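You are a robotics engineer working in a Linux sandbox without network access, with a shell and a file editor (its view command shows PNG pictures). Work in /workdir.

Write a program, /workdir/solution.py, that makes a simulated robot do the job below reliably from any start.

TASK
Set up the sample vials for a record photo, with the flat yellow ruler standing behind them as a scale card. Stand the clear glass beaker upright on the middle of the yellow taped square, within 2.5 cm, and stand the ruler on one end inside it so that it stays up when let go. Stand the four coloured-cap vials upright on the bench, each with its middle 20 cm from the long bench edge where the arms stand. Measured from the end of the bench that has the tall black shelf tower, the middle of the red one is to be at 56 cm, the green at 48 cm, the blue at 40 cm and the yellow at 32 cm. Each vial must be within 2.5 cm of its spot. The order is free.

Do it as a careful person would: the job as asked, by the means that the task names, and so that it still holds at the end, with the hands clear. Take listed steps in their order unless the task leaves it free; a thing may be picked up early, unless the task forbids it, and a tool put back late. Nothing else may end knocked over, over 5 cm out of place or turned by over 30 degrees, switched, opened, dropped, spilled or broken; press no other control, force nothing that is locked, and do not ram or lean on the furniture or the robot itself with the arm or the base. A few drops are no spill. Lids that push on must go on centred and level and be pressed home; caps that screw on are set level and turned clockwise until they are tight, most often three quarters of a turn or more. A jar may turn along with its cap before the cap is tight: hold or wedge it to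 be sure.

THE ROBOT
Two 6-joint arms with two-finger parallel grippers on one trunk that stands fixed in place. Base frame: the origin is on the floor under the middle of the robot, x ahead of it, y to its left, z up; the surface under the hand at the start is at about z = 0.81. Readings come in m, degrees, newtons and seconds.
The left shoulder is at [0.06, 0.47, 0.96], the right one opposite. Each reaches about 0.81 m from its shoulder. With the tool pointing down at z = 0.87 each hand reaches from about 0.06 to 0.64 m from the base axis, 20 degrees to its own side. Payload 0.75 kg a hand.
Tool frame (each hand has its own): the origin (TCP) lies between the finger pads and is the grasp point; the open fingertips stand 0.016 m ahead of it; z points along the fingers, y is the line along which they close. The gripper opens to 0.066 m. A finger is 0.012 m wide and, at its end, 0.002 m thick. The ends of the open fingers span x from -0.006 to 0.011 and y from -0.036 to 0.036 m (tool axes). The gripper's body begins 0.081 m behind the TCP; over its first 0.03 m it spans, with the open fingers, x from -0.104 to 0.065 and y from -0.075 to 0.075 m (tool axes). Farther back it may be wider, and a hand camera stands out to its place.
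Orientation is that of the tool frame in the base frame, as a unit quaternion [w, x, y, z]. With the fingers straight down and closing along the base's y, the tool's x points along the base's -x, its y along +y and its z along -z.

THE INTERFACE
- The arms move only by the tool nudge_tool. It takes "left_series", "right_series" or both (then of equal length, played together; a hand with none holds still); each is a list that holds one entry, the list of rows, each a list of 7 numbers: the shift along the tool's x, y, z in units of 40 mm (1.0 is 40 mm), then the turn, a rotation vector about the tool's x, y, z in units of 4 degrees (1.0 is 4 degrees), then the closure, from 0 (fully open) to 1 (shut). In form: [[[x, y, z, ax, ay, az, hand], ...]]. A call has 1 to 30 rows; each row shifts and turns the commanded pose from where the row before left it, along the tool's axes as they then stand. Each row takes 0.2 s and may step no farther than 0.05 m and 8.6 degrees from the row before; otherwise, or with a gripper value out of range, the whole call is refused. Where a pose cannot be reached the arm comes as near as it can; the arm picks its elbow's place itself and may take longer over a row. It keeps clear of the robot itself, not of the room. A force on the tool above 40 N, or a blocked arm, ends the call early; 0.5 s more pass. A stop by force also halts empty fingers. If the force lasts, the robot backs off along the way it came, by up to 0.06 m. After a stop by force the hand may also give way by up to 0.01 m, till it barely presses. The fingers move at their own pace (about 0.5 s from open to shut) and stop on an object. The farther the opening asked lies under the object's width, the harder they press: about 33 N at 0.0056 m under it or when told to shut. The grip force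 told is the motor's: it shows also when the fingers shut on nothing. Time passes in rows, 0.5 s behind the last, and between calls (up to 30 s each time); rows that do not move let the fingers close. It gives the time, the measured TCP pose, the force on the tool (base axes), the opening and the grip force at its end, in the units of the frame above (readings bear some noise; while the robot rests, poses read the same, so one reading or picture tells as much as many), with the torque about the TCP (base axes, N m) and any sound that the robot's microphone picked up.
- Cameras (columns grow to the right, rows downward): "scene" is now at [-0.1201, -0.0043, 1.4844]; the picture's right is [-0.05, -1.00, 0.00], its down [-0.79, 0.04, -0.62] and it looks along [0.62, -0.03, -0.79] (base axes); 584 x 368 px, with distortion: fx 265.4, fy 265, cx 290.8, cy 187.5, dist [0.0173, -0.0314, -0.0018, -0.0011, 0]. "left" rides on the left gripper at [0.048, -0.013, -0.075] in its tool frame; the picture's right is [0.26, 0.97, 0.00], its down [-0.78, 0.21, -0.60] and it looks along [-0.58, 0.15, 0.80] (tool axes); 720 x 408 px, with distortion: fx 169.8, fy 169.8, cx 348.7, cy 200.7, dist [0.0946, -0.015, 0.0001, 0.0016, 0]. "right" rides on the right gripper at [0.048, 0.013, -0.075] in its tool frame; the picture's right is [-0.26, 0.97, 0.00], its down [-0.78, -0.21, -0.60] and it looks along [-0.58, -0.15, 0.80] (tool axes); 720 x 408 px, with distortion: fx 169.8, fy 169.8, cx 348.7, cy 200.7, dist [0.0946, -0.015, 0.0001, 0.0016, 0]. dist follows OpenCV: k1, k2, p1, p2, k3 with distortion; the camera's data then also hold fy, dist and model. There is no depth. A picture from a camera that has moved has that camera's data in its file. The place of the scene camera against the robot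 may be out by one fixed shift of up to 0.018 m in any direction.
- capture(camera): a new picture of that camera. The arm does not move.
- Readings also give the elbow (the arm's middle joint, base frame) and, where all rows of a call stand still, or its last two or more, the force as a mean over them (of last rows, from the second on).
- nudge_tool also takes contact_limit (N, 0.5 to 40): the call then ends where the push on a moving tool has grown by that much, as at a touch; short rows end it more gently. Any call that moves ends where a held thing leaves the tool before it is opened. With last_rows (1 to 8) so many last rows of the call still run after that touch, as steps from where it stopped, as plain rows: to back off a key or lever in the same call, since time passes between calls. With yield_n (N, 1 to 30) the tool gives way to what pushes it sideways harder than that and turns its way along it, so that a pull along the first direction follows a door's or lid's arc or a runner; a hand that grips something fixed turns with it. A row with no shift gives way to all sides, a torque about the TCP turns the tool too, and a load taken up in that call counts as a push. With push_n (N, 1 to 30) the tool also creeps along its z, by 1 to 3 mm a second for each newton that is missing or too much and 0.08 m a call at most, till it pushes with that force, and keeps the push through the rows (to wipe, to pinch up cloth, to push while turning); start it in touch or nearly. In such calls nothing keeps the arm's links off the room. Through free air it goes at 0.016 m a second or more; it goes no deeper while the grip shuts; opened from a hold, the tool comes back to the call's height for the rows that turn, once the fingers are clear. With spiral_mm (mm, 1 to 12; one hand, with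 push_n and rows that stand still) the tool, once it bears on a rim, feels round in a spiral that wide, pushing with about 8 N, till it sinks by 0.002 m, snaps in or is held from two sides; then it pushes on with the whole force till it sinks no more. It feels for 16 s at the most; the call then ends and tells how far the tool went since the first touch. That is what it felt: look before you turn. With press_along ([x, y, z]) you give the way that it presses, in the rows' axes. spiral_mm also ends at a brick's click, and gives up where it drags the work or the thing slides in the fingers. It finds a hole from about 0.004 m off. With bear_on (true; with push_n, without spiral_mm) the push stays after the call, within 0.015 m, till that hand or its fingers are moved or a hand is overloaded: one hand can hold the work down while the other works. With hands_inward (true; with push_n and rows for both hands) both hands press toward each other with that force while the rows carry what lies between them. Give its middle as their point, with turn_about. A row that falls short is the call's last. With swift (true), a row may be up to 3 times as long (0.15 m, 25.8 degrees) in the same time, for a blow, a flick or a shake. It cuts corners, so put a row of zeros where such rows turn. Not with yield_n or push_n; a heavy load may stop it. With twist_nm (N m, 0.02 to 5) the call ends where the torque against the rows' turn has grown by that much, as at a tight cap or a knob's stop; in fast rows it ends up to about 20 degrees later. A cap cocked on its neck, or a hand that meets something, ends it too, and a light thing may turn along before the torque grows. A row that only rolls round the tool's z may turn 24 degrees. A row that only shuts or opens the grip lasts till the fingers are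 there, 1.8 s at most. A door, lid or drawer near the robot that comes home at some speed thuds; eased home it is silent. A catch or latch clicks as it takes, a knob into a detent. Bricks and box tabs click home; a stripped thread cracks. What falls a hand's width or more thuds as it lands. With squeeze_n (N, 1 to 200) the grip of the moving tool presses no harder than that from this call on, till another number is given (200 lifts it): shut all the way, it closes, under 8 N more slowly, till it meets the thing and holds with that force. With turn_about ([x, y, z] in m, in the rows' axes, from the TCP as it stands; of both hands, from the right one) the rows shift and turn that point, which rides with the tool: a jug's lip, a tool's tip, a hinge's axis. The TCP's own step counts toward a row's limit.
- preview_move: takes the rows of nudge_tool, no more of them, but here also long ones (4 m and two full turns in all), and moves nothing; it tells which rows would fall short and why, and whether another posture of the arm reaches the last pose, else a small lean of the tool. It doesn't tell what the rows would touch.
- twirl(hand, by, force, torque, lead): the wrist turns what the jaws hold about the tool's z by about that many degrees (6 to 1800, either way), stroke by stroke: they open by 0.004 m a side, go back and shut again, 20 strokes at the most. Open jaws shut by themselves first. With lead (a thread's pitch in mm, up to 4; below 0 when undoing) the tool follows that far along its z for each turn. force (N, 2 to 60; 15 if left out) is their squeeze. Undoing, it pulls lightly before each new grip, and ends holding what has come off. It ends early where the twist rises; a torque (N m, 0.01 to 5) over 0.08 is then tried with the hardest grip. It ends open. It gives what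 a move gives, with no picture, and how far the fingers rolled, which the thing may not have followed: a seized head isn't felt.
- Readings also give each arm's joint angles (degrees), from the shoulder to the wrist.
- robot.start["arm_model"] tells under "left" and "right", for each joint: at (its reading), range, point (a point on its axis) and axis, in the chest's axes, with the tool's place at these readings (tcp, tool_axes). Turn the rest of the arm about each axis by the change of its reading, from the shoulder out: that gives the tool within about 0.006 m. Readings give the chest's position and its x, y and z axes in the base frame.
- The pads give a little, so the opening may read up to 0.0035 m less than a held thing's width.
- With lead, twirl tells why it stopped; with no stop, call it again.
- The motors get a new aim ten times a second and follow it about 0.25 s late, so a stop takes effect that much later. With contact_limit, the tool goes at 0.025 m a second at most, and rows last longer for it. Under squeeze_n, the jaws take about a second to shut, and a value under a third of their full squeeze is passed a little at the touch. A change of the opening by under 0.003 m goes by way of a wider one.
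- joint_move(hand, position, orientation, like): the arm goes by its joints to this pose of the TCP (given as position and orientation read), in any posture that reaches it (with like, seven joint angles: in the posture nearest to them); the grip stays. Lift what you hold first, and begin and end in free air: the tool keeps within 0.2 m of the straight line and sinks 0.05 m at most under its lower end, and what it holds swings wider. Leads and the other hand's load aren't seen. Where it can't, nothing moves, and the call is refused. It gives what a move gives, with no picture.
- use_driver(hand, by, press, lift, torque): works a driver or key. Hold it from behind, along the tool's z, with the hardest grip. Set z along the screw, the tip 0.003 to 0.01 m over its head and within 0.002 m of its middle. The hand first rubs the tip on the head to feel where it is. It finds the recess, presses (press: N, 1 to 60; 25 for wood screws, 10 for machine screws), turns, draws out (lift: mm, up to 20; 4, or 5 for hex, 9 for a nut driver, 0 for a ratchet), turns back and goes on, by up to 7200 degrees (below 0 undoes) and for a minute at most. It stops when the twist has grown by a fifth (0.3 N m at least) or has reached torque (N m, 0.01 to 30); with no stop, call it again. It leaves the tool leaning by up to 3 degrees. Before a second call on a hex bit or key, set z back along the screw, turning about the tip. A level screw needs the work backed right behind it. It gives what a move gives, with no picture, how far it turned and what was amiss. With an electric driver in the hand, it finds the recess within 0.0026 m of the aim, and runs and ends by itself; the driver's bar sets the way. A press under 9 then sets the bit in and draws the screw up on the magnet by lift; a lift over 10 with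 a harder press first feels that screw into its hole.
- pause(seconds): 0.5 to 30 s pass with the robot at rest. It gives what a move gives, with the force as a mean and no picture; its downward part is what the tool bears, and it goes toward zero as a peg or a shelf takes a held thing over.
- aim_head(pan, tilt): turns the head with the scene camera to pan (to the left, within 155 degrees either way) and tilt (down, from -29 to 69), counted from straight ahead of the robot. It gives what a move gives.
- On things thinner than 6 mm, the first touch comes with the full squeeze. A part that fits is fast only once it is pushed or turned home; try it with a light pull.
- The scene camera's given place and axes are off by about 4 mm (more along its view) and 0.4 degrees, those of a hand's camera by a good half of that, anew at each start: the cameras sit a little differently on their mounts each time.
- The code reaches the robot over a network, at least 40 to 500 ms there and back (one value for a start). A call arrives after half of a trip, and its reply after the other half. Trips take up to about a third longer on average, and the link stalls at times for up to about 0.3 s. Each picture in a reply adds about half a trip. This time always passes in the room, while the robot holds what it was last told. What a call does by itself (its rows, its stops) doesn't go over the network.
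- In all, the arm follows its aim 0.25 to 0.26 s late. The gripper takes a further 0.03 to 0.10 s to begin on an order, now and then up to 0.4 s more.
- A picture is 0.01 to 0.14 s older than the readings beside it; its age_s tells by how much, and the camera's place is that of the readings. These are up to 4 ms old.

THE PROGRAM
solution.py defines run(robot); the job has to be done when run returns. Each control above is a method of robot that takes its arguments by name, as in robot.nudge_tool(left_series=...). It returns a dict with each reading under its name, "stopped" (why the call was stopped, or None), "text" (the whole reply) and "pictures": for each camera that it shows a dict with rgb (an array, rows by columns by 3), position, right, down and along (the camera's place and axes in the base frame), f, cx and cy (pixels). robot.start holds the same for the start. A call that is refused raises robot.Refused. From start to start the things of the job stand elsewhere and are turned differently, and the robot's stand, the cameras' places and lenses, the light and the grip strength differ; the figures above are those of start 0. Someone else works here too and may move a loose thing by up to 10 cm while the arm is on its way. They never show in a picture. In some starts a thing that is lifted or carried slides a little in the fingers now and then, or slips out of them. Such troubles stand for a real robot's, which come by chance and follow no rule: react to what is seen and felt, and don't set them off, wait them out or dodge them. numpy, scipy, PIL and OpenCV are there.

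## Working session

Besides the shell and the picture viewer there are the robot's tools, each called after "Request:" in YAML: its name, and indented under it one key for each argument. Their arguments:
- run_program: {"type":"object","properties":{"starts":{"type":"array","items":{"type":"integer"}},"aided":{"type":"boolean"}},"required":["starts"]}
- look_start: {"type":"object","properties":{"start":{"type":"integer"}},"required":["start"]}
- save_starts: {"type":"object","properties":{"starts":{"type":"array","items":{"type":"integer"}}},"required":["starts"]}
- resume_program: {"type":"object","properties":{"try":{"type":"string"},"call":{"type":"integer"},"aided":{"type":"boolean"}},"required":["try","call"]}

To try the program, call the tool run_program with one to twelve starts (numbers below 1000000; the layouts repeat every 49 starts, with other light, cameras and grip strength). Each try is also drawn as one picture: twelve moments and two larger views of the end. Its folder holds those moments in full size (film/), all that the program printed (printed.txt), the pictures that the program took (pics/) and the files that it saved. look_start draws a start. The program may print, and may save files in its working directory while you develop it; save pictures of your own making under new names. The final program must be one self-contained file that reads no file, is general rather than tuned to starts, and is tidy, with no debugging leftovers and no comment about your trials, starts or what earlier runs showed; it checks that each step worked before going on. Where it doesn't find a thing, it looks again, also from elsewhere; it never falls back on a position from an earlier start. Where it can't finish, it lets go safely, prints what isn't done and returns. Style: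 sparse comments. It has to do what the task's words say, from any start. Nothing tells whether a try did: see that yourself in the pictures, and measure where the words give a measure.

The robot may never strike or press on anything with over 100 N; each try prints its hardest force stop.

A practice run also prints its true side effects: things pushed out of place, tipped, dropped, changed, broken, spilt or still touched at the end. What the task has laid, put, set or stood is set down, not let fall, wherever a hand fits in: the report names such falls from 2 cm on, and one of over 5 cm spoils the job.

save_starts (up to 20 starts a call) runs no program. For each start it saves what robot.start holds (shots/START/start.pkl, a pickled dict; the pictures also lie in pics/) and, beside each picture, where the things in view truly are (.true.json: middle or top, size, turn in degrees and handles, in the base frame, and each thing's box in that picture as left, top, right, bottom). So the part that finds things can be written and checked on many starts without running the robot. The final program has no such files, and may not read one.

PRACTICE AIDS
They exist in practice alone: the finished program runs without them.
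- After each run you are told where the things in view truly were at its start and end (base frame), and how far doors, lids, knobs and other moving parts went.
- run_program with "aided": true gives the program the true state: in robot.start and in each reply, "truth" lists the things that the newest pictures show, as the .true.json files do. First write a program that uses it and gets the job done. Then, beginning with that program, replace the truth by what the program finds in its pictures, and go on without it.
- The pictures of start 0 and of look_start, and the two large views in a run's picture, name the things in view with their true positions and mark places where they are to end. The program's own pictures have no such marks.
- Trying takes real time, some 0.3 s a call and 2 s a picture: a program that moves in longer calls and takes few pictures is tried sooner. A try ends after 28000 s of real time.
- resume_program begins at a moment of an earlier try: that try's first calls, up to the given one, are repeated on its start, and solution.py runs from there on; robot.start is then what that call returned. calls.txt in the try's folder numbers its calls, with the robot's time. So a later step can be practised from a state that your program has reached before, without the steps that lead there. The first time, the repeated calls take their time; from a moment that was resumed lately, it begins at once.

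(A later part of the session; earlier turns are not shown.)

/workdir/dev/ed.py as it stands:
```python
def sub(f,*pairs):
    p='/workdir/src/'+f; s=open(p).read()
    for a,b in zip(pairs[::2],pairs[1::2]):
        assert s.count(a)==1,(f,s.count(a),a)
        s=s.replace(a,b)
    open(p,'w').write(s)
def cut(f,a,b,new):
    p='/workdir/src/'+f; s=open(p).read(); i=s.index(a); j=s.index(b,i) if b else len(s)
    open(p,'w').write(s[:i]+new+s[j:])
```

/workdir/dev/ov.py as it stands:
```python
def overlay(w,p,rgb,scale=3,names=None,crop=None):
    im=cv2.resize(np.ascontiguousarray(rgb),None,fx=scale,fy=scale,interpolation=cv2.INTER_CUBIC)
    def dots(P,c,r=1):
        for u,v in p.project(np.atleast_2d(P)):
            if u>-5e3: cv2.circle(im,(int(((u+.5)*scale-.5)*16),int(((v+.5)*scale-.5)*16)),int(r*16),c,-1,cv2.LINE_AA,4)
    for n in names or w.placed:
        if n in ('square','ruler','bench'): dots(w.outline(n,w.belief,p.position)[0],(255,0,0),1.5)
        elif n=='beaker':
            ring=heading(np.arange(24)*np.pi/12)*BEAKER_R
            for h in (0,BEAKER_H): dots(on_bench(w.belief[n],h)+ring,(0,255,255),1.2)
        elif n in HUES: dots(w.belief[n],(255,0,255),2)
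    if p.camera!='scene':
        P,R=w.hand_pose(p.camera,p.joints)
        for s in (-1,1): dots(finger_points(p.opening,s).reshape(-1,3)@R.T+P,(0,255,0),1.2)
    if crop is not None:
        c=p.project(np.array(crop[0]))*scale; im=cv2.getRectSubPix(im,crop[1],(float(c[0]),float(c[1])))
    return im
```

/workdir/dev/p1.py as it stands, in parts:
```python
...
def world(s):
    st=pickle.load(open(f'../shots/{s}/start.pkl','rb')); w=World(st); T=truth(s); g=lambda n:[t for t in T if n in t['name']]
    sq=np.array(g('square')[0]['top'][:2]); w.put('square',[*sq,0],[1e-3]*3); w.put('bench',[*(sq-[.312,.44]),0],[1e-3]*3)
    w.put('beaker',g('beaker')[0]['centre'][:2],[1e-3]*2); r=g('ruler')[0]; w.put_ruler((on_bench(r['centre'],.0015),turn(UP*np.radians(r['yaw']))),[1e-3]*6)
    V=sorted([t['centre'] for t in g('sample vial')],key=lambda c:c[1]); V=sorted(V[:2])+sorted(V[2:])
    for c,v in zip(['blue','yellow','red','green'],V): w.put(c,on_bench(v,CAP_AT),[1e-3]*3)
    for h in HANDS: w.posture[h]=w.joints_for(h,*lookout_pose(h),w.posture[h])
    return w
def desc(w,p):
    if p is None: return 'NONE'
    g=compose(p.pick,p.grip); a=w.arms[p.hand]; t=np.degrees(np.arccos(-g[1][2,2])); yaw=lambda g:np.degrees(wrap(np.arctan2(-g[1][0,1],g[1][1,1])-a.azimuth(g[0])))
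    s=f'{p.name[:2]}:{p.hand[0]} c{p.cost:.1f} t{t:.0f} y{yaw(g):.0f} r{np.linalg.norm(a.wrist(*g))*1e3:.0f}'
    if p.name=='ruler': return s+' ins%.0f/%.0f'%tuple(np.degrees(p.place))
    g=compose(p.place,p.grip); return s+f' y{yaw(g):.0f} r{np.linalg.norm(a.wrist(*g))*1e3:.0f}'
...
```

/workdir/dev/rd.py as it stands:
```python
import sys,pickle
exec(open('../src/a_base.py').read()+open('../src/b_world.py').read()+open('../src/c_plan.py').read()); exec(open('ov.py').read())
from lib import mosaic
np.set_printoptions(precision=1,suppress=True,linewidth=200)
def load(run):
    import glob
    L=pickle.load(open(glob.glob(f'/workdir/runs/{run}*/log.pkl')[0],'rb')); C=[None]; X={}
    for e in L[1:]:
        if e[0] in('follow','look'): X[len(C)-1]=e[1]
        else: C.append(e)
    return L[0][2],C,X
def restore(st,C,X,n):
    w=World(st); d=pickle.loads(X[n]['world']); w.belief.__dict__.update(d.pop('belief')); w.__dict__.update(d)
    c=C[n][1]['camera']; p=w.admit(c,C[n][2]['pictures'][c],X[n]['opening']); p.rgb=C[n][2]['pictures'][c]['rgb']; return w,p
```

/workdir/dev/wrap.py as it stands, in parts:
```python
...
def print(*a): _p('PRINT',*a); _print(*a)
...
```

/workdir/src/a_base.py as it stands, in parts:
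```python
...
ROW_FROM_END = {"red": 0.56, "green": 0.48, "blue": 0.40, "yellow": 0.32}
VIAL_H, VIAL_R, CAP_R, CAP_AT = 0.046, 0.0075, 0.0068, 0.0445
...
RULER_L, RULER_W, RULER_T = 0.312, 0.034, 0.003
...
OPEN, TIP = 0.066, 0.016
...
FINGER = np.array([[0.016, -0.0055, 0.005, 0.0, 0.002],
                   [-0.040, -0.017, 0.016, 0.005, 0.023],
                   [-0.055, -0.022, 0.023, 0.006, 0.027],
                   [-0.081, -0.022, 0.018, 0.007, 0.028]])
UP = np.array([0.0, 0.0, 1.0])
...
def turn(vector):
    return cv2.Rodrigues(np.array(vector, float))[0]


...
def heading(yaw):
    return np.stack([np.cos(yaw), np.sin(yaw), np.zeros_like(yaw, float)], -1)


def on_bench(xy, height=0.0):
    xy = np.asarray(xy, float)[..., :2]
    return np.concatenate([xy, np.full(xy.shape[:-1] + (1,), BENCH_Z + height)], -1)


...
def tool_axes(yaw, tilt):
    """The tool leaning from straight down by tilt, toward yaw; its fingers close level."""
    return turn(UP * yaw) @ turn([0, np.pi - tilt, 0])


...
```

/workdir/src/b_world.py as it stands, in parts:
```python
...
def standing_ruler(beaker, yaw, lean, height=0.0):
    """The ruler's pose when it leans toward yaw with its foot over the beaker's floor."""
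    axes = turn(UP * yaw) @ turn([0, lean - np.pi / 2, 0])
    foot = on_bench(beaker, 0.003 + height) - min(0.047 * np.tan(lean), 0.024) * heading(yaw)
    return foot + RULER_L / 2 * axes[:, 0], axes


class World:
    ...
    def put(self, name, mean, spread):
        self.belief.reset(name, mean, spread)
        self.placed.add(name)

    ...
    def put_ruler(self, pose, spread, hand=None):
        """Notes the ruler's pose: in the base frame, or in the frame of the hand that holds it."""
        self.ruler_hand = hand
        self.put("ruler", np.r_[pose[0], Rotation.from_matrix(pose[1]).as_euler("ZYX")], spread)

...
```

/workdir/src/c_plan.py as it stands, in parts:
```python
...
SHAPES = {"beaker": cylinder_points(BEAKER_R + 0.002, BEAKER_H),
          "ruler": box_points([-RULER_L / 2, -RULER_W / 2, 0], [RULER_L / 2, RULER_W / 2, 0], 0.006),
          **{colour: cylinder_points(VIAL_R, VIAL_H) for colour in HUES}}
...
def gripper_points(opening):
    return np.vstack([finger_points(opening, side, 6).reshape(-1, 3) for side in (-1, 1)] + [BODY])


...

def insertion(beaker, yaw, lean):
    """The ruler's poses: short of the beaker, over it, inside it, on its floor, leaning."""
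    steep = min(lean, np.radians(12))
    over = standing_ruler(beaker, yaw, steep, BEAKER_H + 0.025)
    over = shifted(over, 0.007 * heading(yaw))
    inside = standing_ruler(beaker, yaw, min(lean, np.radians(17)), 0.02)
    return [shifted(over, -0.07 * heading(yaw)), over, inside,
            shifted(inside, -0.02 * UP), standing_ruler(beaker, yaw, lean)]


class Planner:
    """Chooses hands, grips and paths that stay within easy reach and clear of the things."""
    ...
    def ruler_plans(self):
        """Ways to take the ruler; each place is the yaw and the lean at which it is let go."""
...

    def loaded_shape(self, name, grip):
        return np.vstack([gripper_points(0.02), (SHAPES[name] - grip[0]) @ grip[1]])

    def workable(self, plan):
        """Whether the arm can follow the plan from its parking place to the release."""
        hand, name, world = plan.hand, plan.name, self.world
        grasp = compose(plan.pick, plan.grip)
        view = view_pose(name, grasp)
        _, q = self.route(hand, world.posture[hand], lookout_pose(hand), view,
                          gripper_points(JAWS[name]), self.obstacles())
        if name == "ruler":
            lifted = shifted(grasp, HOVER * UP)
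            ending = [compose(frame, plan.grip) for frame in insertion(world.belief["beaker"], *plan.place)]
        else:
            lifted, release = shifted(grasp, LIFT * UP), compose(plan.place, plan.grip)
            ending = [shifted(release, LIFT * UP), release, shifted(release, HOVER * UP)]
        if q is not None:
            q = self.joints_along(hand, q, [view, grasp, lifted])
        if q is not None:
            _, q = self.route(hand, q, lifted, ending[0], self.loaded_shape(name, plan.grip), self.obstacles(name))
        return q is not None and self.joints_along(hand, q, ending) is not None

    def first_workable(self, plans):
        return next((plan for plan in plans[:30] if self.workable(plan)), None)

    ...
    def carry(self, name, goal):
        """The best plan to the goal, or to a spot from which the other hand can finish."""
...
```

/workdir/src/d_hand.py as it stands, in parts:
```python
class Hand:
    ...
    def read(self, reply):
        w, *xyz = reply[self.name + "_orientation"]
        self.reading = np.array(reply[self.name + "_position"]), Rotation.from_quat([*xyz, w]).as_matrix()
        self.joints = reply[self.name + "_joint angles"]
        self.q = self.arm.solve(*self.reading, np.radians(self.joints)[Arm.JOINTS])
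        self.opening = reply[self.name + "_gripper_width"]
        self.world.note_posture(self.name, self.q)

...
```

View /workdir/view/a.png

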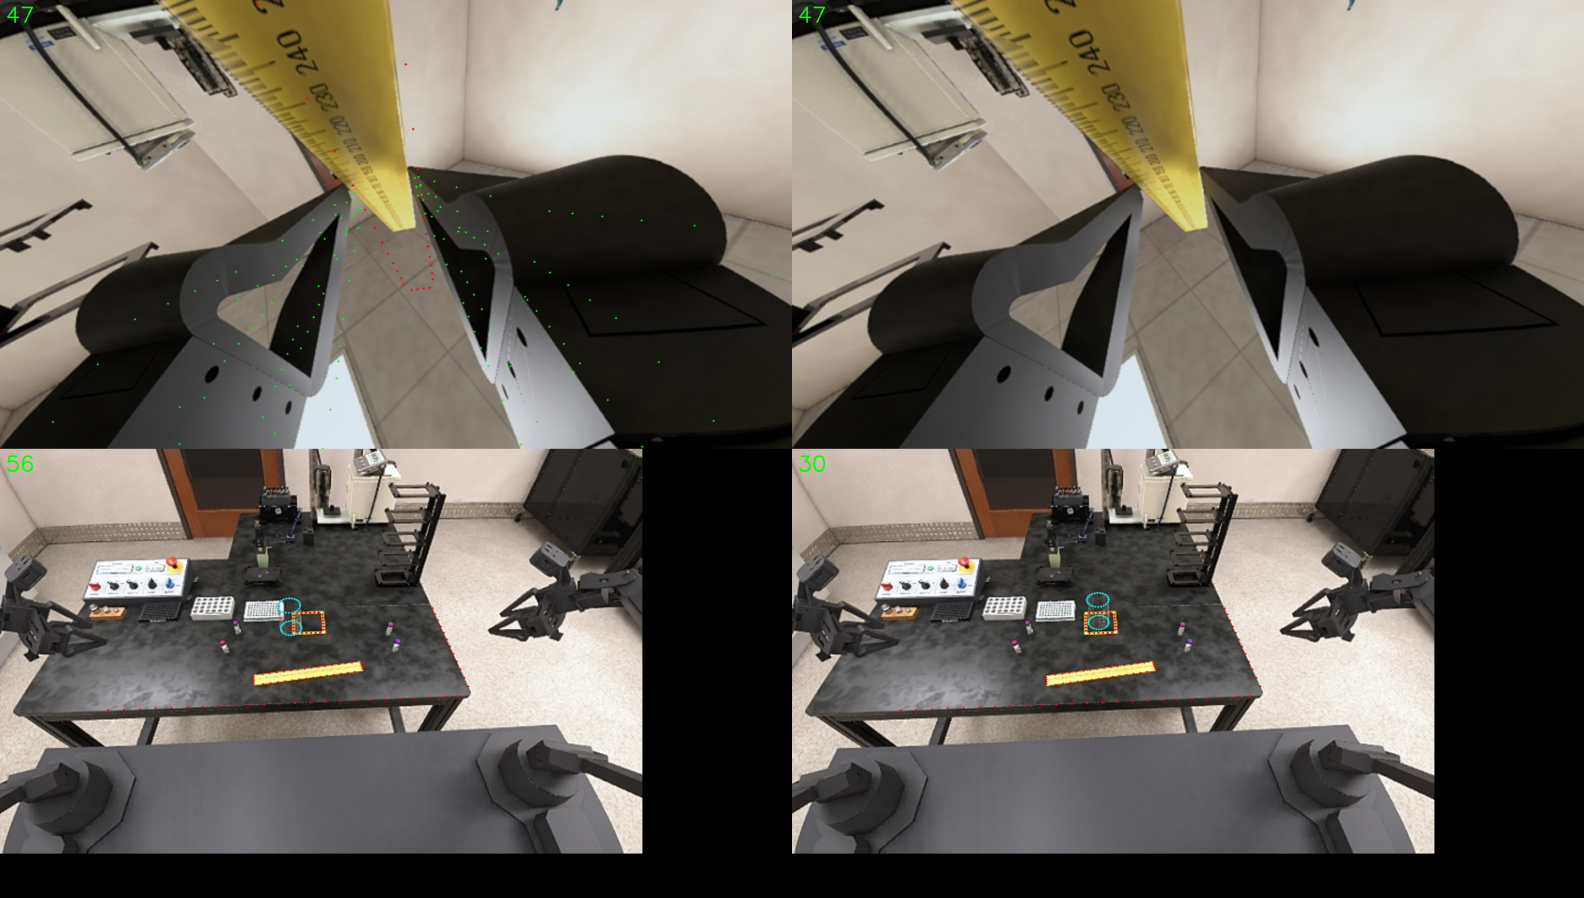

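```bash
cd /workdir/dev; cat > t1.py <<'E'
exec(open('rd.py').read())
st,C,X=load(sys.argv[1])
for n in range(int(sys.argv[2]),int(sys.argv[3])+1):
    name,k,o=C[n]
    print(n,name,o.get('time_s'),[len(v[0]) for kk,v in k.items() if 'series' in kk], o.get('sound'), [l for l in o['text'].split('\n') if 'sound' in l or 'heard' in l])
    for t in o.get('truth') or []:
        if t['name'] in sys.argv[4:]: print('     ',{a:b for a,b in t.items() if a not in('box','size')})
E
python3 t1.py 012_start3 40 57 ruler "lab beaker" | cut -c1-260; python3 - <<'E'
exec(open('rd.py').read())
st,C,X=load('012_start3')
print(C[46][2]['text'])
print(C[46][2].keys())
E
```

```text
40 capture None [] None []
      {'name': 'lab beaker', 'centre': [0.593, -0.004, 0.857], 'yaw': -73.0, 'tilt': 0, 'foot_top_z': [0.81, 0.905]}
      {'name': 'ruler', 'centre': [0.38, -0.007, 0.811], 'yaw': -83.0, 'tilt': 0, 'foot_top_z': [0.81, 0.813]}
41 nudge_tool 93.9 [6] None []
      {'name': 'lab beaker', 'centre': [0.593, -0.004, 0.857], 'yaw': -73.0, 'tilt': 0, 'foot_top_z': [0.81, 0.905]}
      {'name': 'ruler', 'centre': [0.38, -0.007, 0.811], 'yaw': -83.0, 'tilt': 0, 'foot_top_z': [0.81, 0.813]}
42 nudge_tool 96.6 [9] None []
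      {'name': 'lab beaker', 'centre': [0.593, -0.004, 0.857], 'yaw': -73.0, 'tilt': 0, 'foot_top_z': [0.81, 0.905]}
      {'name': 'ruler', 'centre': [0.38, -0.007, 0.811], 'yaw': -83.0, 'tilt': 0, 'foot_top_z': [0.81, 0.813]}
43 nudge_tool 99.7 [8] None []
      {'name': 'lab beaker', 'centre': [0.593, -0.004, 0.857], 'yaw': -73.0, 'tilt': 0, 'foot_top_z': [0.81, 0.905]}
      {'name': 'ruler', 'centre': [0.383, -0.007, 0.812], 'yaw': -83.0, 'tilt': 0, 'foot_top_z': [0.81, 0.814]}
44 nudge_tool 103.0 [12] None []
      {'name': 'lab beaker', 'centre': [0.593, -0.004, 0.857], 'yaw': -73.0, 'tilt': 0, 'foot_top_z': [0.81, 0.905]}
      {'name': 'ruler', 'centre': [0.386, -0.007, 0.863], 'yaw': -84.0, 'tilt': 9, 'foot_top_z': [0.838, 0.889]}
45 nudge_tool 110.2 [30] None []
      {'name': 'lab beaker', 'centre': [0.593, -0.004, 0.857], 'yaw': -73.0, 'tilt': 0, 'foot_top_z': [0.81, 0.905]}
      {'name': 'ruler', 'centre': [0.552, -0.038, 1.032], 'yaw': -149.0, 'tilt': 27, 'foot_top_z': [0.959, 1.106]}
46 nudge_tool 113.1 [10] None []
      {'name': 'lab beaker', 'centre': [0.593, -0.004, 0.857], 'yaw': -73.0, 'tilt': 0, 'foot_top_z': [0.81, 0.905]}
      {'name': 'ruler', 'centre': [0.576, -0.024, 1.079], 'yaw': -149.0, 'tilt': 52, 'foot_top_z': [0.955, 1.204]}
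47 capture None [] None []
      {'name': 'lab beaker', 'centre': [0.593, -0.004, 0.857], 'yaw': -73.0, 'tilt': 0, 'foot_top_z': [0.81, 0.905]}
      {'name': 'ruler', 'centre': [0.576, -0.024, 1.079], 'yaw': -149.0, 'tilt': 52, 'foot_top_z': [0.955, 1.204]}
48 nudge_tool 120.7 [30] None []
      {'name': 'lab beaker', 'centre': [0.567, 0.048, 0.857], 'yaw': -55.0, 'tilt': 0, 'foot_top_z': [0.81, 0.905]}
      {'name': 'ruler', 'centre': [0.423, -0.03, 0.885], 'yaw': -109.0, 'tilt': 28, 'foot_top_z': [0.81, 0.961]}
49 nudge_tool 124.6 [15] None []
      {'name': 'lab beaker', 'centre': [0.567, 0.048, 0.857], 'yaw': -55.0, 'tilt': 0, 'foot_top_z': [0.81, 0.905]}
      {'name': 'ruler', 'centre': [0.379, -0.008, 0.824], 'yaw': -83.0, 'tilt': 5, 'foot_top_z': [0.81, 0.838]}
50 nudge_tool 127.6 [10] None []
      {'name': 'lab beaker', 'centre': [0.567, 0.048, 0.857], 'yaw': -55.0, 'tilt': 0, 'foot_top_z': [0.81, 0.905]}
      {'name': 'ruler', 'centre': [0.381, -0.006, 0.812], 'yaw': -84.0, 'tilt': 0, 'foot_top_z': [0.81, 0.813]}
51 nudge_tool 130.5 [7] None []
      {'name': 'lab beaker', 'centre': [0.567, 0.048, 0.857], 'yaw': -55.0, 'tilt': 0, 'foot_top_z': [0.81, 0.905]}
      {'name': 'ruler', 'centre': [0.381, -0.006, 0.811], 'yaw': -84.0, 'tilt': 0, 'foot_top_z': [0.81, 0.813]}
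52 nudge_tool 134.0 [13] None []
      {'name': 'lab beaker', 'centre': [0.567, 0.048, 0.857], 'yaw': -55.0, 'tilt': 0, 'foot_top_z': [0.81, 0.905]}
      {'name': 'ruler', 'centre': [0.381, -0.006, 0.811], 'yaw': -84.0, 'tilt': 0, 'foot_top_z': [0.81, 0.813]}
53 nudge_tool 138.8 [19] None []
      {'name': 'lab beaker', 'centre': [0.567, 0.048, 0.857], 'yaw': -55.0, 'tilt': 0, 'foot_top_z': [0.81, 0.905]}
      {'name': 'ruler', 'centre': [0.381, -0.006, 0.811], 'yaw': -84.0, 'tilt': 0, 'foot_top_z': [0.81, 0.813]}
54 joint_move 139.8 [] None []
      {'name': 'lab beaker', 'centre': [0.567, 0.048, 0.857], 'yaw': -55.0, 'tilt': 0, 'foot_top_z': [0.81, 0.905]}
      {'name': 'ruler', 'centre': [0.381, -0.006, 0.811], 'yaw': -84.0, 'tilt': 0, 'foot_top_z': [0.81, 0.813]}
55 nudge_tool 141.3 [3] None []
      {'name': 'lab beaker', 'centre': [0.567, 0.048, 0.857], 'yaw': -55.0, 'tilt': 0, 'foot_top_z': [0.81, 0.905]}
      {'name': 'ruler', 'centre': [0.381, -0.006, 0.811], 'yaw': -84.0, 'tilt': 0, 'foot_top_z': [0.81, 0.813]}
56 capture None [] None []
      {'name': 'lab beaker', 'centre': [0.567, 0.048, 0.857], 'yaw': -55.0, 'tilt': 0, 'foot_top_z': [0.81, 0.905]}
      {'name': 'ruler', 'centre': [0.381, -0.006, 0.811], 'yaw': -84.0, 'tilt': 0, 'foot_top_z': [0.81, 0.813]}
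57 capture None [] None []
      {'name': 'lab beaker', 'centre': [0.567, 0.048, 0.857], 'yaw': -55.0, 'tilt': 0, 'foot_top_z': [0.81, 0.905]}
      {'name': 'ruler', 'centre': [0.381, -0.006, 0.811], 'yaw': -84.0, 'tilt': 0, 'foot_top_z': [0.81, 0.813]}
time_s: 113.1
left_position: [0.3002, 0.4107, 1.0702]
left_orientation: [0.332, 0.357, 0.863, -0.133]
left_contact_force: [0.4, 0.6, 0.5]
left_ft_torque: [-0.02, 0.01, -0.06]
left_gripper_width: 0.0663
left_finger_force: 0.0
left_joint angles: [-13.1, -40.9, 0.0, 132.2, 37.3, 67.9, -66.1]
left_elbow: [-0.0872, 0.4364, 1.2244]
right_position: [0.536, -0.0397, 1.0532]
right_orientation: [0.687, -0.19, 0.672, 0.201]
right_contact_force: [3.0, 1.6, 0.3]
right_ft_torque: [-0.21, 0.26, 0.2]
right_gripper_width: 0.0329
right_finger_force: 26.8
right_joint angles: [46.6, 26.7, 0.0, 93.9, -154.1, 34.8, 158.3]
right_elbow: [0.1869, -0.3319, 1.1999]
right joints allow a turn about the tool's z of: [10.0, -330.0]
chest position: [0.0, 0.0, 0.9601]
chest axes: [[1.0, 0.0, 0.0], [0.0, 1.0, 0.0], [0.0, 0.0, 1.0]]
head pan, tilt: [-3.1, 50.1]
dict_keys(['stopped', 'text', 'time_s', 'left_position', 'left_orientation', 'left_contact_force', 'left_ft_torque', 'left_gripper_width', 'left_finger_force', 'left_joint angles', 'left_elbow', 'right_position', 'right_orientation', 'right_contact_force', 'right_ft_torque', 'right_gripper_width', 'right_finger_force', 'right_joint angles', 'right_elbow', "right joints allow a turn about the tool's z of", 'chest position', 'chest axes', 'head pan, tilt', 'truth', 'pictures'])
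```

```bash
cd /workdir/dev; cat p1.py; cat x1.py; cat ov.py; ls ../shots | tr '\n' ' '; grep -h "PLAN ru" ../runs/01[12]*/trace.txt
```

```text
import sys,time,pickle
exec(open('../src/a_base.py').read()+open('../src/b_world.py').read()+open('../src/c_plan.py').read())
from lib import truth
def world(s):
    st=pickle.load(open(f'../shots/{s}/start.pkl','rb')); w=World(st); T=truth(s); g=lambda n:[t for t in T if n in t['name']]
    sq=np.array(g('square')[0]['top'][:2]); w.put('square',[*sq,0],[1e-3]*3); w.put('bench',[*(sq-[.312,.44]),0],[1e-3]*3)
    w.put('beaker',g('beaker')[0]['centre'][:2],[1e-3]*2); r=g('ruler')[0]; w.put_ruler((on_bench(r['centre'],.0015),turn(UP*np.radians(r['yaw']))),[1e-3]*6)
    V=sorted([t['centre'] for t in g('sample vial')],key=lambda c:c[1]); V=sorted(V[:2])+sorted(V[2:])
    for c,v in zip(['blue','yellow','red','green'],V): w.put(c,on_bench(v,CAP_AT),[1e-3]*3)
    for h in HANDS: w.posture[h]=w.joints_for(h,*lookout_pose(h),w.posture[h])
    return w
def desc(w,p):
    if p is None: return 'NONE'
    g=compose(p.pick,p.grip); a=w.arms[p.hand]; t=np.degrees(np.arccos(-g[1][2,2])); yaw=lambda g:np.degrees(wrap(np.arctan2(-g[1][0,1],g[1][1,1])-a.azimuth(g[0])))
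    s=f'{p.name[:2]}:{p.hand[0]} c{p.cost:.1f} t{t:.0f} y{yaw(g):.0f} r{np.linalg.norm(a.wrist(*g))*1e3:.0f}'
    if p.name=='ruler': return s+' ins%.0f/%.0f'%tuple(np.degrees(p.place))
    g=compose(p.place,p.grip); return s+f' y{yaw(g):.0f} r{np.linalg.norm(a.wrist(*g))*1e3:.0f}'
if __name__=='__main__':
  for s in sys.argv[1:]:
    w=world(s); pl=Planner(w); t0=time.time(); out=[]
    def do(n,goal):
        for k in range(3):
            p=pl.carry(n,goal); out.append(desc(w,p))
            if p is None: return
            w.put(n,p.place[0][:2] if n=='beaker' else on_bench(p.place[0],CAP_AT),[1e-3]*(2 if n=='beaker' else 3))
            if np.linalg.norm(p.place[0][:2]-goal)<1e-3: return
    do('beaker',w.belief['square'][:2])
    p=pl.first_workable(pl.ruler_plans()); out.append(desc(w,p))
    w.put_ruler(standing_ruler(w.belief['beaker'],p.place[0] if p else 0,np.radians(30)),[1e-3]*6)
    for c in ['blue','yellow','green','red']: do(c,w.belief['bench'][:2]+[.2,ROW_FROM_END[c]])
    print(s,' | '.join(out),f'{time.time()-t0:.0f}s',flush=True)

def _exp(self):
    global beaker_grips
    self.robot.aim_head(pan=-3, tilt=50)
    for hand in self.hands.values(): hand.jump(lookout_pose(hand.name))
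    self.survey(); w=self.world; hand=self.hands['right']
    sq=w.belief['square'][:2].copy(); goals=[sq+[0,-0.07],sq+[0,0]]
    for k,(tilt,depth,frac) in enumerate([(56,.015,.42),(56,.011,.5),(56,.015,.65),(56,.011,.65),(50,.013,.5),(50,.017,.62),(43,.016,.5),(43,.020,.6),(35,.022,.5),(25,.024,.5),(56,.015,.2)]):
        def beaker_grips():
            axes = tool_axes(0.0, np.radians(tilt))
            corner = np.array([frac * depth * np.tan(np.radians(tilt + 11)), (BEAKER_R - 0.002), BEAKER_H - depth])
            yield 0,(corner - axes @ [FINGER[0, 2], 0, TIP], axes)
        g=goals[k%2]; plan=self.planner.first_workable(self.planner.carries('beaker',g))
        if not plan: print(tilt,'no plan'); continue
        n=len(_LOG); self.move(plan); self.park(hand); hand.set_jaws(OPEN)
        ws=[round(o['right_gripper_width']*1e3,1) for a,b,o in _LOG[n:] if 'right_gripper_width' in o and o['right_gripper_width']<.02]
        self.survey(); print(tilt,depth,frac,ws[0],ws[1],ws[-1],plan.place[1][:2,:2].T@(w.belief['beaker']-g)*1e3)
Job.run=_exp
def overlay(w,p,rgb,scale=3,names=None,crop=None):
    im=cv2.resize(np.ascontiguousarray(rgb),None,fx=scale,fy=scale,interpolation=cv2.INTER_CUBIC)
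    def dots(P,c,r=1):
        for u,v in p.project(np.atleast_2d(P)):
            if u>-5e3: cv2.circle(im,(int(((u+.5)*scale-.5)*16),int(((v+.5)*scale-.5)*16)),int(r*16),c,-1,cv2.LINE_AA,4)
    for n in names or w.placed:
        if n in ('square','ruler','bench'): dots(w.outline(n,w.belief,p.position)[0],(255,0,0),1.5)
        elif n=='beaker':
            ring=heading(np.arange(24)*np.pi/12)*BEAKER_R
            for h in (0,BEAKER_H): dots(on_bench(w.belief[n],h)+ring,(0,255,255),1.2)
        elif n in HUES: dots(w.belief[n],(255,0,255),2)
    if p.camera!='scene':
        P,R=w.hand_pose(p.camera,p.joints)
        for s in (-1,1): dots(finger_points(p.opening,s).reshape(-1,3)@R.T+P,(0,255,0),1.2)
    if crop is not None:
        c=p.project(np.array(crop[0]))*scale; im=cv2.getRectSubPix(im,crop[1],(float(c[0]),float(c[1])))
    return im
0 1 10 11 12 13 14 15 16 17 18 19 2 3 4 5 6 7 8 9 PLAN ru:r c1.7 t8 y41 r518 ins16/26
PLAN ru:r c0.5 t0 y55 r362 ins-0/26
PLAN ru:l c1.3 t8 y-34 r418 ins-16/26
PLAN ru:l c0.6 t0 y-41 r474 ins-8/26
PLAN ru:l c2.9 t16 y-22 r488 ins-32/26
PLAN ru:l c3.5 t16 y14 r501 ins-24/26
PLAN ru:l c1.0 t8 y-4 r484 ins-16/26
PLAN ru:r c4.8 t16 y43 r504 ins31/21
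PLAN ru:r c4.7 t16 y42 r505 ins23/26
PLAN ru:r c2.3 t8 y38 r465 ins24/21
PLAN ru:l c0.9 t8 y-36 r454 ins-16/26
PLAN ru:l c2.2 t8 y-10 r493 ins-24/21
```

```bash
cd /workdir/dev; cat > p2.py <<'E'
exec(open('p1.py').read().split("if __name__")[0])
orig=ruler_grips
for s in range(20):
    w=world(s); pl=Planner(w); w.put('beaker',w.belief['square'][:2],[1e-3]*2); out=[]
    for tilts,alongs in (([0,8,16,24],(0,-.02,.02)),([0,8,16,24],(0,)),([0,8],(0,)),([0],(0,))):
        def ruler_grips():
            for tilt, along in itertools.product(np.radians(tilts), alongs):
                axes = tool_axes(0.0, tilt)
                tip = np.array([along, 0, FINGER[0, 2] * np.sin(tilt) - RULER_T / 2])
                yield (tilt / 0.25) ** 2 + (along / 0.02) ** 2, (tip - TIP * axes[:, 2], axes)
        p=pl.first_workable(pl.ruler_plans()); out.append(desc(w,p)+(' a%.0f'%((p.grip[0]+TIP*p.grip[1][:,2])[0]*1e3) if p else ''))
    print(s,'sq',(w.belief['square'][:2]*1e3).round(),' | '.join(out),flush=True)
E
time python3 p2.py
```

```text
0 sq [542. -60.] ru:r c1.4 t8 y40 r515 ins8/26 a0 | ru:r c1.4 t8 y40 r515 ins8/26 a0 | ru:r c1.4 t8 y40 r515 ins8/26 a0 | ru:r c3.1 t0 y40 r538 ins16/26 a0
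1 sq [542. -10.] ru:l c2.7 t16 y-22 r485 ins-24/26 a0 | ru:l c2.7 t16 y-22 r485 ins-24/26 a0 | ru:l c3.0 t8 y-22 r512 ins-24/21 a0 | ru:l c5.9 t0 y-22 r540 ins-24/21 a0
2 sq [542.  40.] ru:l c0.9 t8 y-34 r419 ins-16/26 a0 | ru:l c0.9 t8 y-34 r419 ins-16/26 a0 | ru:l c0.9 t8 y-34 r419 ins-16/26 a0 | ru:l c1.1 t0 y-33 r443 ins-16/26 a0
3 sq [592. -10.] ru:r c5.1 t16 y43 r510 ins32/21 a-20 | ru:r c5.4 t16 y42 r523 ins32/21 a0 | ru:r c7.5 t8 y42 r545 ins24/21 a0 | NONE
4 sq [542. -10.] ru:r c1.7 t8 y38 r466 ins24/26 a0 | ru:r c1.7 t8 y38 r466 ins24/26 a0 | ru:r c1.7 t8 y38 r466 ins24/26 a0 | ru:r c2.3 t0 y38 r489 ins24/21 a0
5 sq [542.  90.] ru:l c0.4 t0 y-41 r468 ins-8/26 a0 | ru:l c0.4 t0 y-41 r468 ins-8/26 a0 | ru:l c0.4 t0 y-41 r468 ins-8/26 a0 | ru:l c0.4 t0 y-41 r468 ins-8/26 a0
6 sq [542.  40.] ru:l c0.9 t8 y-36 r452 ins-16/26 a0 | ru:l c0.9 t8 y-36 r452 ins-16/26 a0 | ru:l c0.9 t8 y-36 r452 ins-16/26 a0 | ru:l c1.1 t0 y-35 r476 ins-16/26 a0
7 sq [542. -10.] ru:l c2.4 t8 y-10 r493 ins-24/21 a0 | ru:l c2.4 t8 y-10 r493 ins-24/21 a0 | ru:l c2.4 t8 y-10 r493 ins-24/21 a0 | ru:l c4.3 t0 y-10 r523 ins-24/21 a0
8 sq [542. -10.] ru:l c2.6 t8 y-38 r484 ins-24/21 a0 | ru:l c2.6 t8 y-38 r484 ins-24/21 a0 | ru:l c2.6 t8 y-38 r484 ins-24/21 a0 | ru:l c3.7 t0 y-38 r507 ins-24/21 a0
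9 sq [542. -10.] ru:r c2.0 t16 y14 r487 ins24/26 a0 | ru:r c2.0 t16 y14 r487 ins24/26 a0 | ru:r c2.2 t8 y14 r516 ins24/26 a0 | ru:r c5.4 t0 y14 r545 ins24/21 a0
10 sq [542. -10.] ru:l c2.5 t8 y-31 r466 ins-24/21 a0 | ru:l c2.5 t8 y-31 r466 ins-24/21 a0 | ru:l c2.5 t8 y-31 r466 ins-24/21 a0 | ru:l c3.3 t0 y-30 r491 ins-24/21 a0
11 sq [ 542. -160.] ru:r c0.6 t0 y55 r365 ins0/26 a0 | ru:r c0.6 t0 y55 r365 ins0/26 a0 | ru:r c0.6 t0 y55 r365 ins0/26 a0 | ru:r c0.6 t0 y55 r365 ins0/26 a0
12 sq [542.  90.] ru:l c0.1 t0 y-13 r471 ins-8/26 a0 | ru:l c0.1 t0 y-13 r471 ins-8/26 a0 | ru:l c0.1 t0 y-13 r471 ins-8/26 a0 | ru:l c0.1 t0 y-13 r471 ins-8/26 a0
13 sq [542.  40.] ru:l c0.8 t8 y-32 r433 ins-16/26 a0 | ru:l c0.8 t8 y-32 r433 ins-16/26 a0 | ru:l c0.8 t8 y-32 r433 ins-16/26 a0 | ru:l c1.1 t0 y-32 r458 ins-16/26 a0
14 sq [542. -10.] ru:r c2.2 t16 y14 r504 ins24/26 a0 | ru:r c2.2 t16 y14 r504 ins24/26 a0 | ru:l c3.1 t8 y-46 r508 ins-24/21 a0 | ru:l c5.2 t0 y-46 r529 ins-24/21 a0
15 sq [542.  40.] ru:l c0.9 t8 y-33 r493 ins-16/26 a0 | ru:l c0.9 t8 y-33 r493 ins-16/26 a0 | ru:l c0.9 t8 y-33 r493 ins-16/26 a0 | ru:l c1.9 t0 y-33 r517 ins-16/26 a0
16 sq [542.  40.] ru:l c0.7 t8 y-3 r485 ins-16/26 a0 | ru:l c0.7 t8 y-3 r485 ins-16/26 a0 | ru:l c0.7 t8 y-3 r485 ins-16/26 a0 | ru:l c1.6 t0 y-3 r515 ins-16/26 a0
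17 sq [542.  40.] ru:l c0.9 t8 y-39 r431 ins-16/26 a0 | ru:l c0.9 t8 y-39 r431 ins-16/26 a0 | ru:l c0.9 t8 y-39 r431 ins-16/26 a0 | ru:l c1.2 t0 y-39 r454 ins-16/26 a0
18 sq [542. -10.] ru:r c2.4 t16 y26 r510 ins24/26 a0 | ru:r c2.4 t16 y26 r510 ins24/26 a0 | ru:l c2.5 t8 y-24 r456 ins-24/21 a0 | ru:l c3.2 t0 y-24 r483 ins-24/21 a0
19 sq [542.  40.] ru:l c1.3 t8 y-61 r457 ins-16/26 a0 | ru:l c1.3 t8 y-61 r457 ins-16/26 a0 | ru:l c1.3 t8 y-61 r457 ins-16/26 a0 | ru:l c1.6 t0 y-61 r471 ins-16/26 a0
real	0m27.551s
user	0m27.302s
sys	0m0.234s
```

```bash
cd /workdir/dev; python3 - <<'E'
from ed import *
cut('c_plan.py','def ruler_grips','def insertion','''def ruler_grips():
    """Grips across the ruler's middle with the fingertips on the bench; its +x end will be on top."""
    for tilt in np.radians([0, 8, 16, 24, 32]):
        axes = tool_axes(0.0, tilt)
        yield (tilt / 0.22) ** 2, ((FINGER[0, 2] * np.sin(tilt) - RULER_T / 2) * UP - TIP * axes[:, 2], axes)


''')
cut('c_plan.py','    def loaded_shape','    def workable','''    def loaded_shape(self, name, grip):
        """The gripper with the thing in it; the ruler may swing between the pads."""
        swings = (-0.4, 0, 0.4) if name == "ruler" else (0,)
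        return np.vstack([gripper_points(0.02)]
                         + [(SHAPES[name] @ turn([0, swing, 0]) - grip[0]) @ grip[1] for swing in swings])

''')
E
cat > p2.py <<'E'
exec(open('p1.py').read().split("if __name__")[0])
for s in range(20):
    out=[]
    for dx in (0,.05,.08):
        w=world(s); pl=Planner(w)
        for n in w.placed: w.belief.mean[w.belief.index[n][0]]+=dx
        w.put('beaker',w.belief['square'][:2],[1e-3]*2)
        p=pl.first_workable(pl.ruler_plans()); out.append(desc(w,p))
    print(s,' | '.join(out),flush=True)
E
time python3 p2.py
cat > p3.py <<'E'
exec(open('p1.py').read().split("if __name__")[0])
s=int(sys.argv[1]); w=world(s); pl=Planner(w)
w.put('beaker',w.belief['square'][:2],[1e-3]*2); w.put_ruler(standing_ruler(w.belief['beaker'],-.3,np.radians(30)),[1e-3]*6)
goal=lambda c:w.belief['bench'][:2]+[.2,ROW_FROM_END[c]]
for c in('blue','yellow','red'): w.put(c,on_bench(goal(c),CAP_AT),[1e-3]*3)
sq=w.belief['square'][:2]
for off in ([-.105,.045],[-.16,0],[-.05,.2],[-.03,-.25],[.03,-.12]):
    out=[]; t0=time.time()
    for yaw in range(0,360,45):
        w.put('green',on_bench(sq+off,VIAL_R)+.02*heading(np.radians(yaw)),[1e-3]*3); w.lying['green']=np.radians(yaw)
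        p=pl.carry('green',goal('green')); out.append('-' if p is None else f"{p.hand[0]}{p.cost:.0f}"+('' if np.linalg.norm(p.place[0][:2]-goal('green'))<1e-3 else '*' if p.place[1][2,2]>.5 else 'T'))
    print((sq+off).round(3)*1e3,' '.join(out),f'{(time.time()-t0)/8:.1f}s',flush=True)
E
time python3 p3.py 1
```

```text
0 ru:r c1.5 t8 y40 r515 ins8/26 | ru:r c4.2 t16 y44 r528 ins24/26 | ru:r c7.8 t24 y47 r532 ins24/21
1 ru:l c3.1 t8 y-22 r512 ins-24/21 | ru:l c6.2 t16 y-26 r514 ins-32/21 | ru:r c12.5 t24 y47 r550 ins32/21
2 ru:l c1.0 t8 y-34 r419 ins-16/26 | ru:l c2.7 t8 y-39 r449 ins-24/21 | ru:l c4.7 t8 y-41 r469 ins-24/21
3 ru:r c5.7 t16 y42 r523 ins32/21 | NONE | NONE
4 ru:r c1.8 t8 y38 r466 ins24/26 | ru:r c4.5 t8 y42 r498 ins24/21 | ru:r c9.1 t24 y45 r480 ins24/21
5 ru:l c0.4 t0 y-41 r468 ins-8/26 | ru:l c1.2 t8 y-46 r477 ins-16/26 | ru:l c2.4 t8 y-48 r498 ins-16/21
6 ru:l c1.0 t8 y-36 r452 ins-16/26 | ru:l c2.7 t8 y-40 r482 ins-24/21 | ru:l c4.8 t16 y-43 r481 ins-24/21
7 ru:l c2.5 t8 y-10 r493 ins-24/21 | ru:l c5.6 t16 y-15 r490 ins-32/21 | ru:r c10.9 t24 y52 r535 ins32/21
8 ru:l c2.7 t8 y-38 r484 ins-24/21 | ru:l c5.9 t16 y-43 r494 ins-32/21 | ru:r c17.6 t32 y31 r544 ins32/21
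9 ru:r c2.3 t8 y14 r516 ins24/26 | ru:r c5.0 t16 y19 r516 ins32/21 | ru:r c8.8 t24 y21 r508 ins32/21
10 ru:l c2.6 t8 y-31 r466 ins-24/21 | ru:l c5.7 t16 y-35 r472 ins-32/21 | ru:r c17.3 t32 y35 r541 ins32/21
11 ru:r c0.6 t0 y55 r365 ins0/26 | ru:r c0.7 t0 y60 r404 ins0/26 | ru:r c1.1 t0 y62 r428 ins8/26
12 ru:l c0.1 t0 y-13 r471 ins-8/26 | ru:l c0.9 t8 y-18 r468 ins-16/26 | ru:l c1.9 t8 y-21 r486 ins-16/21
13 ru:l c0.9 t8 y-32 r433 ins-16/26 | ru:l c2.6 t8 y-37 r463 ins-24/21 | ru:l c4.7 t8 y-40 r483 ins-24/21
14 ru:r c2.5 t16 y14 r504 ins24/26 | ru:r c6.0 t16 y18 r530 ins32/21 | ru:r c9.4 t24 y21 r521 ins32/21
15 ru:l c1.0 t8 y-33 r493 ins-16/26 | ru:l c3.2 t16 y-38 r500 ins-24/26 | ru:l c5.7 t16 y-40 r520 ins-24/21
16 ru:l c0.8 t8 y-3 r485 ins-16/26 | ru:l c2.9 t16 y-8 r483 ins-24/26 | ru:l c4.6 t16 y-11 r501 ins-24/21
17 ru:l c1.0 t8 y-39 r431 ins-16/26 | ru:l c2.7 t8 y-44 r460 ins-24/21 | ru:l c4.8 t8 y-47 r479 ins-24/21
18 ru:l c2.5 t8 y-24 r456 ins-24/21 | ru:l c5.7 t16 y-30 r456 ins-32/21 | ru:r c9.8 t24 y34 r526 ins32/21
19 ru:l c1.4 t8 y-61 r457 ins-16/26 | ru:l c3.2 t8 y-66 r488 ins-24/21 | ru:l c5.4 t16 y-69 r499 ins-24/21
[437.  35.] - - l5 - l3 r14* - - 4.6s
[382. -10.] - - - l10* r3 r10* - - 8.0s
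[492. 190.] - - l3 l6 l4 - - - 10.0s
[ 512. -260.] - - - r12* r5 r5 r3 - 12.8s
[ 572. -130.] - - - - - r6 r7 - 3.6s
real	1m39.889s
user	1m38.118s
sys	0m0.719s

real	5m12.232s
user	5m9.954s
sys	0m0.063s
```

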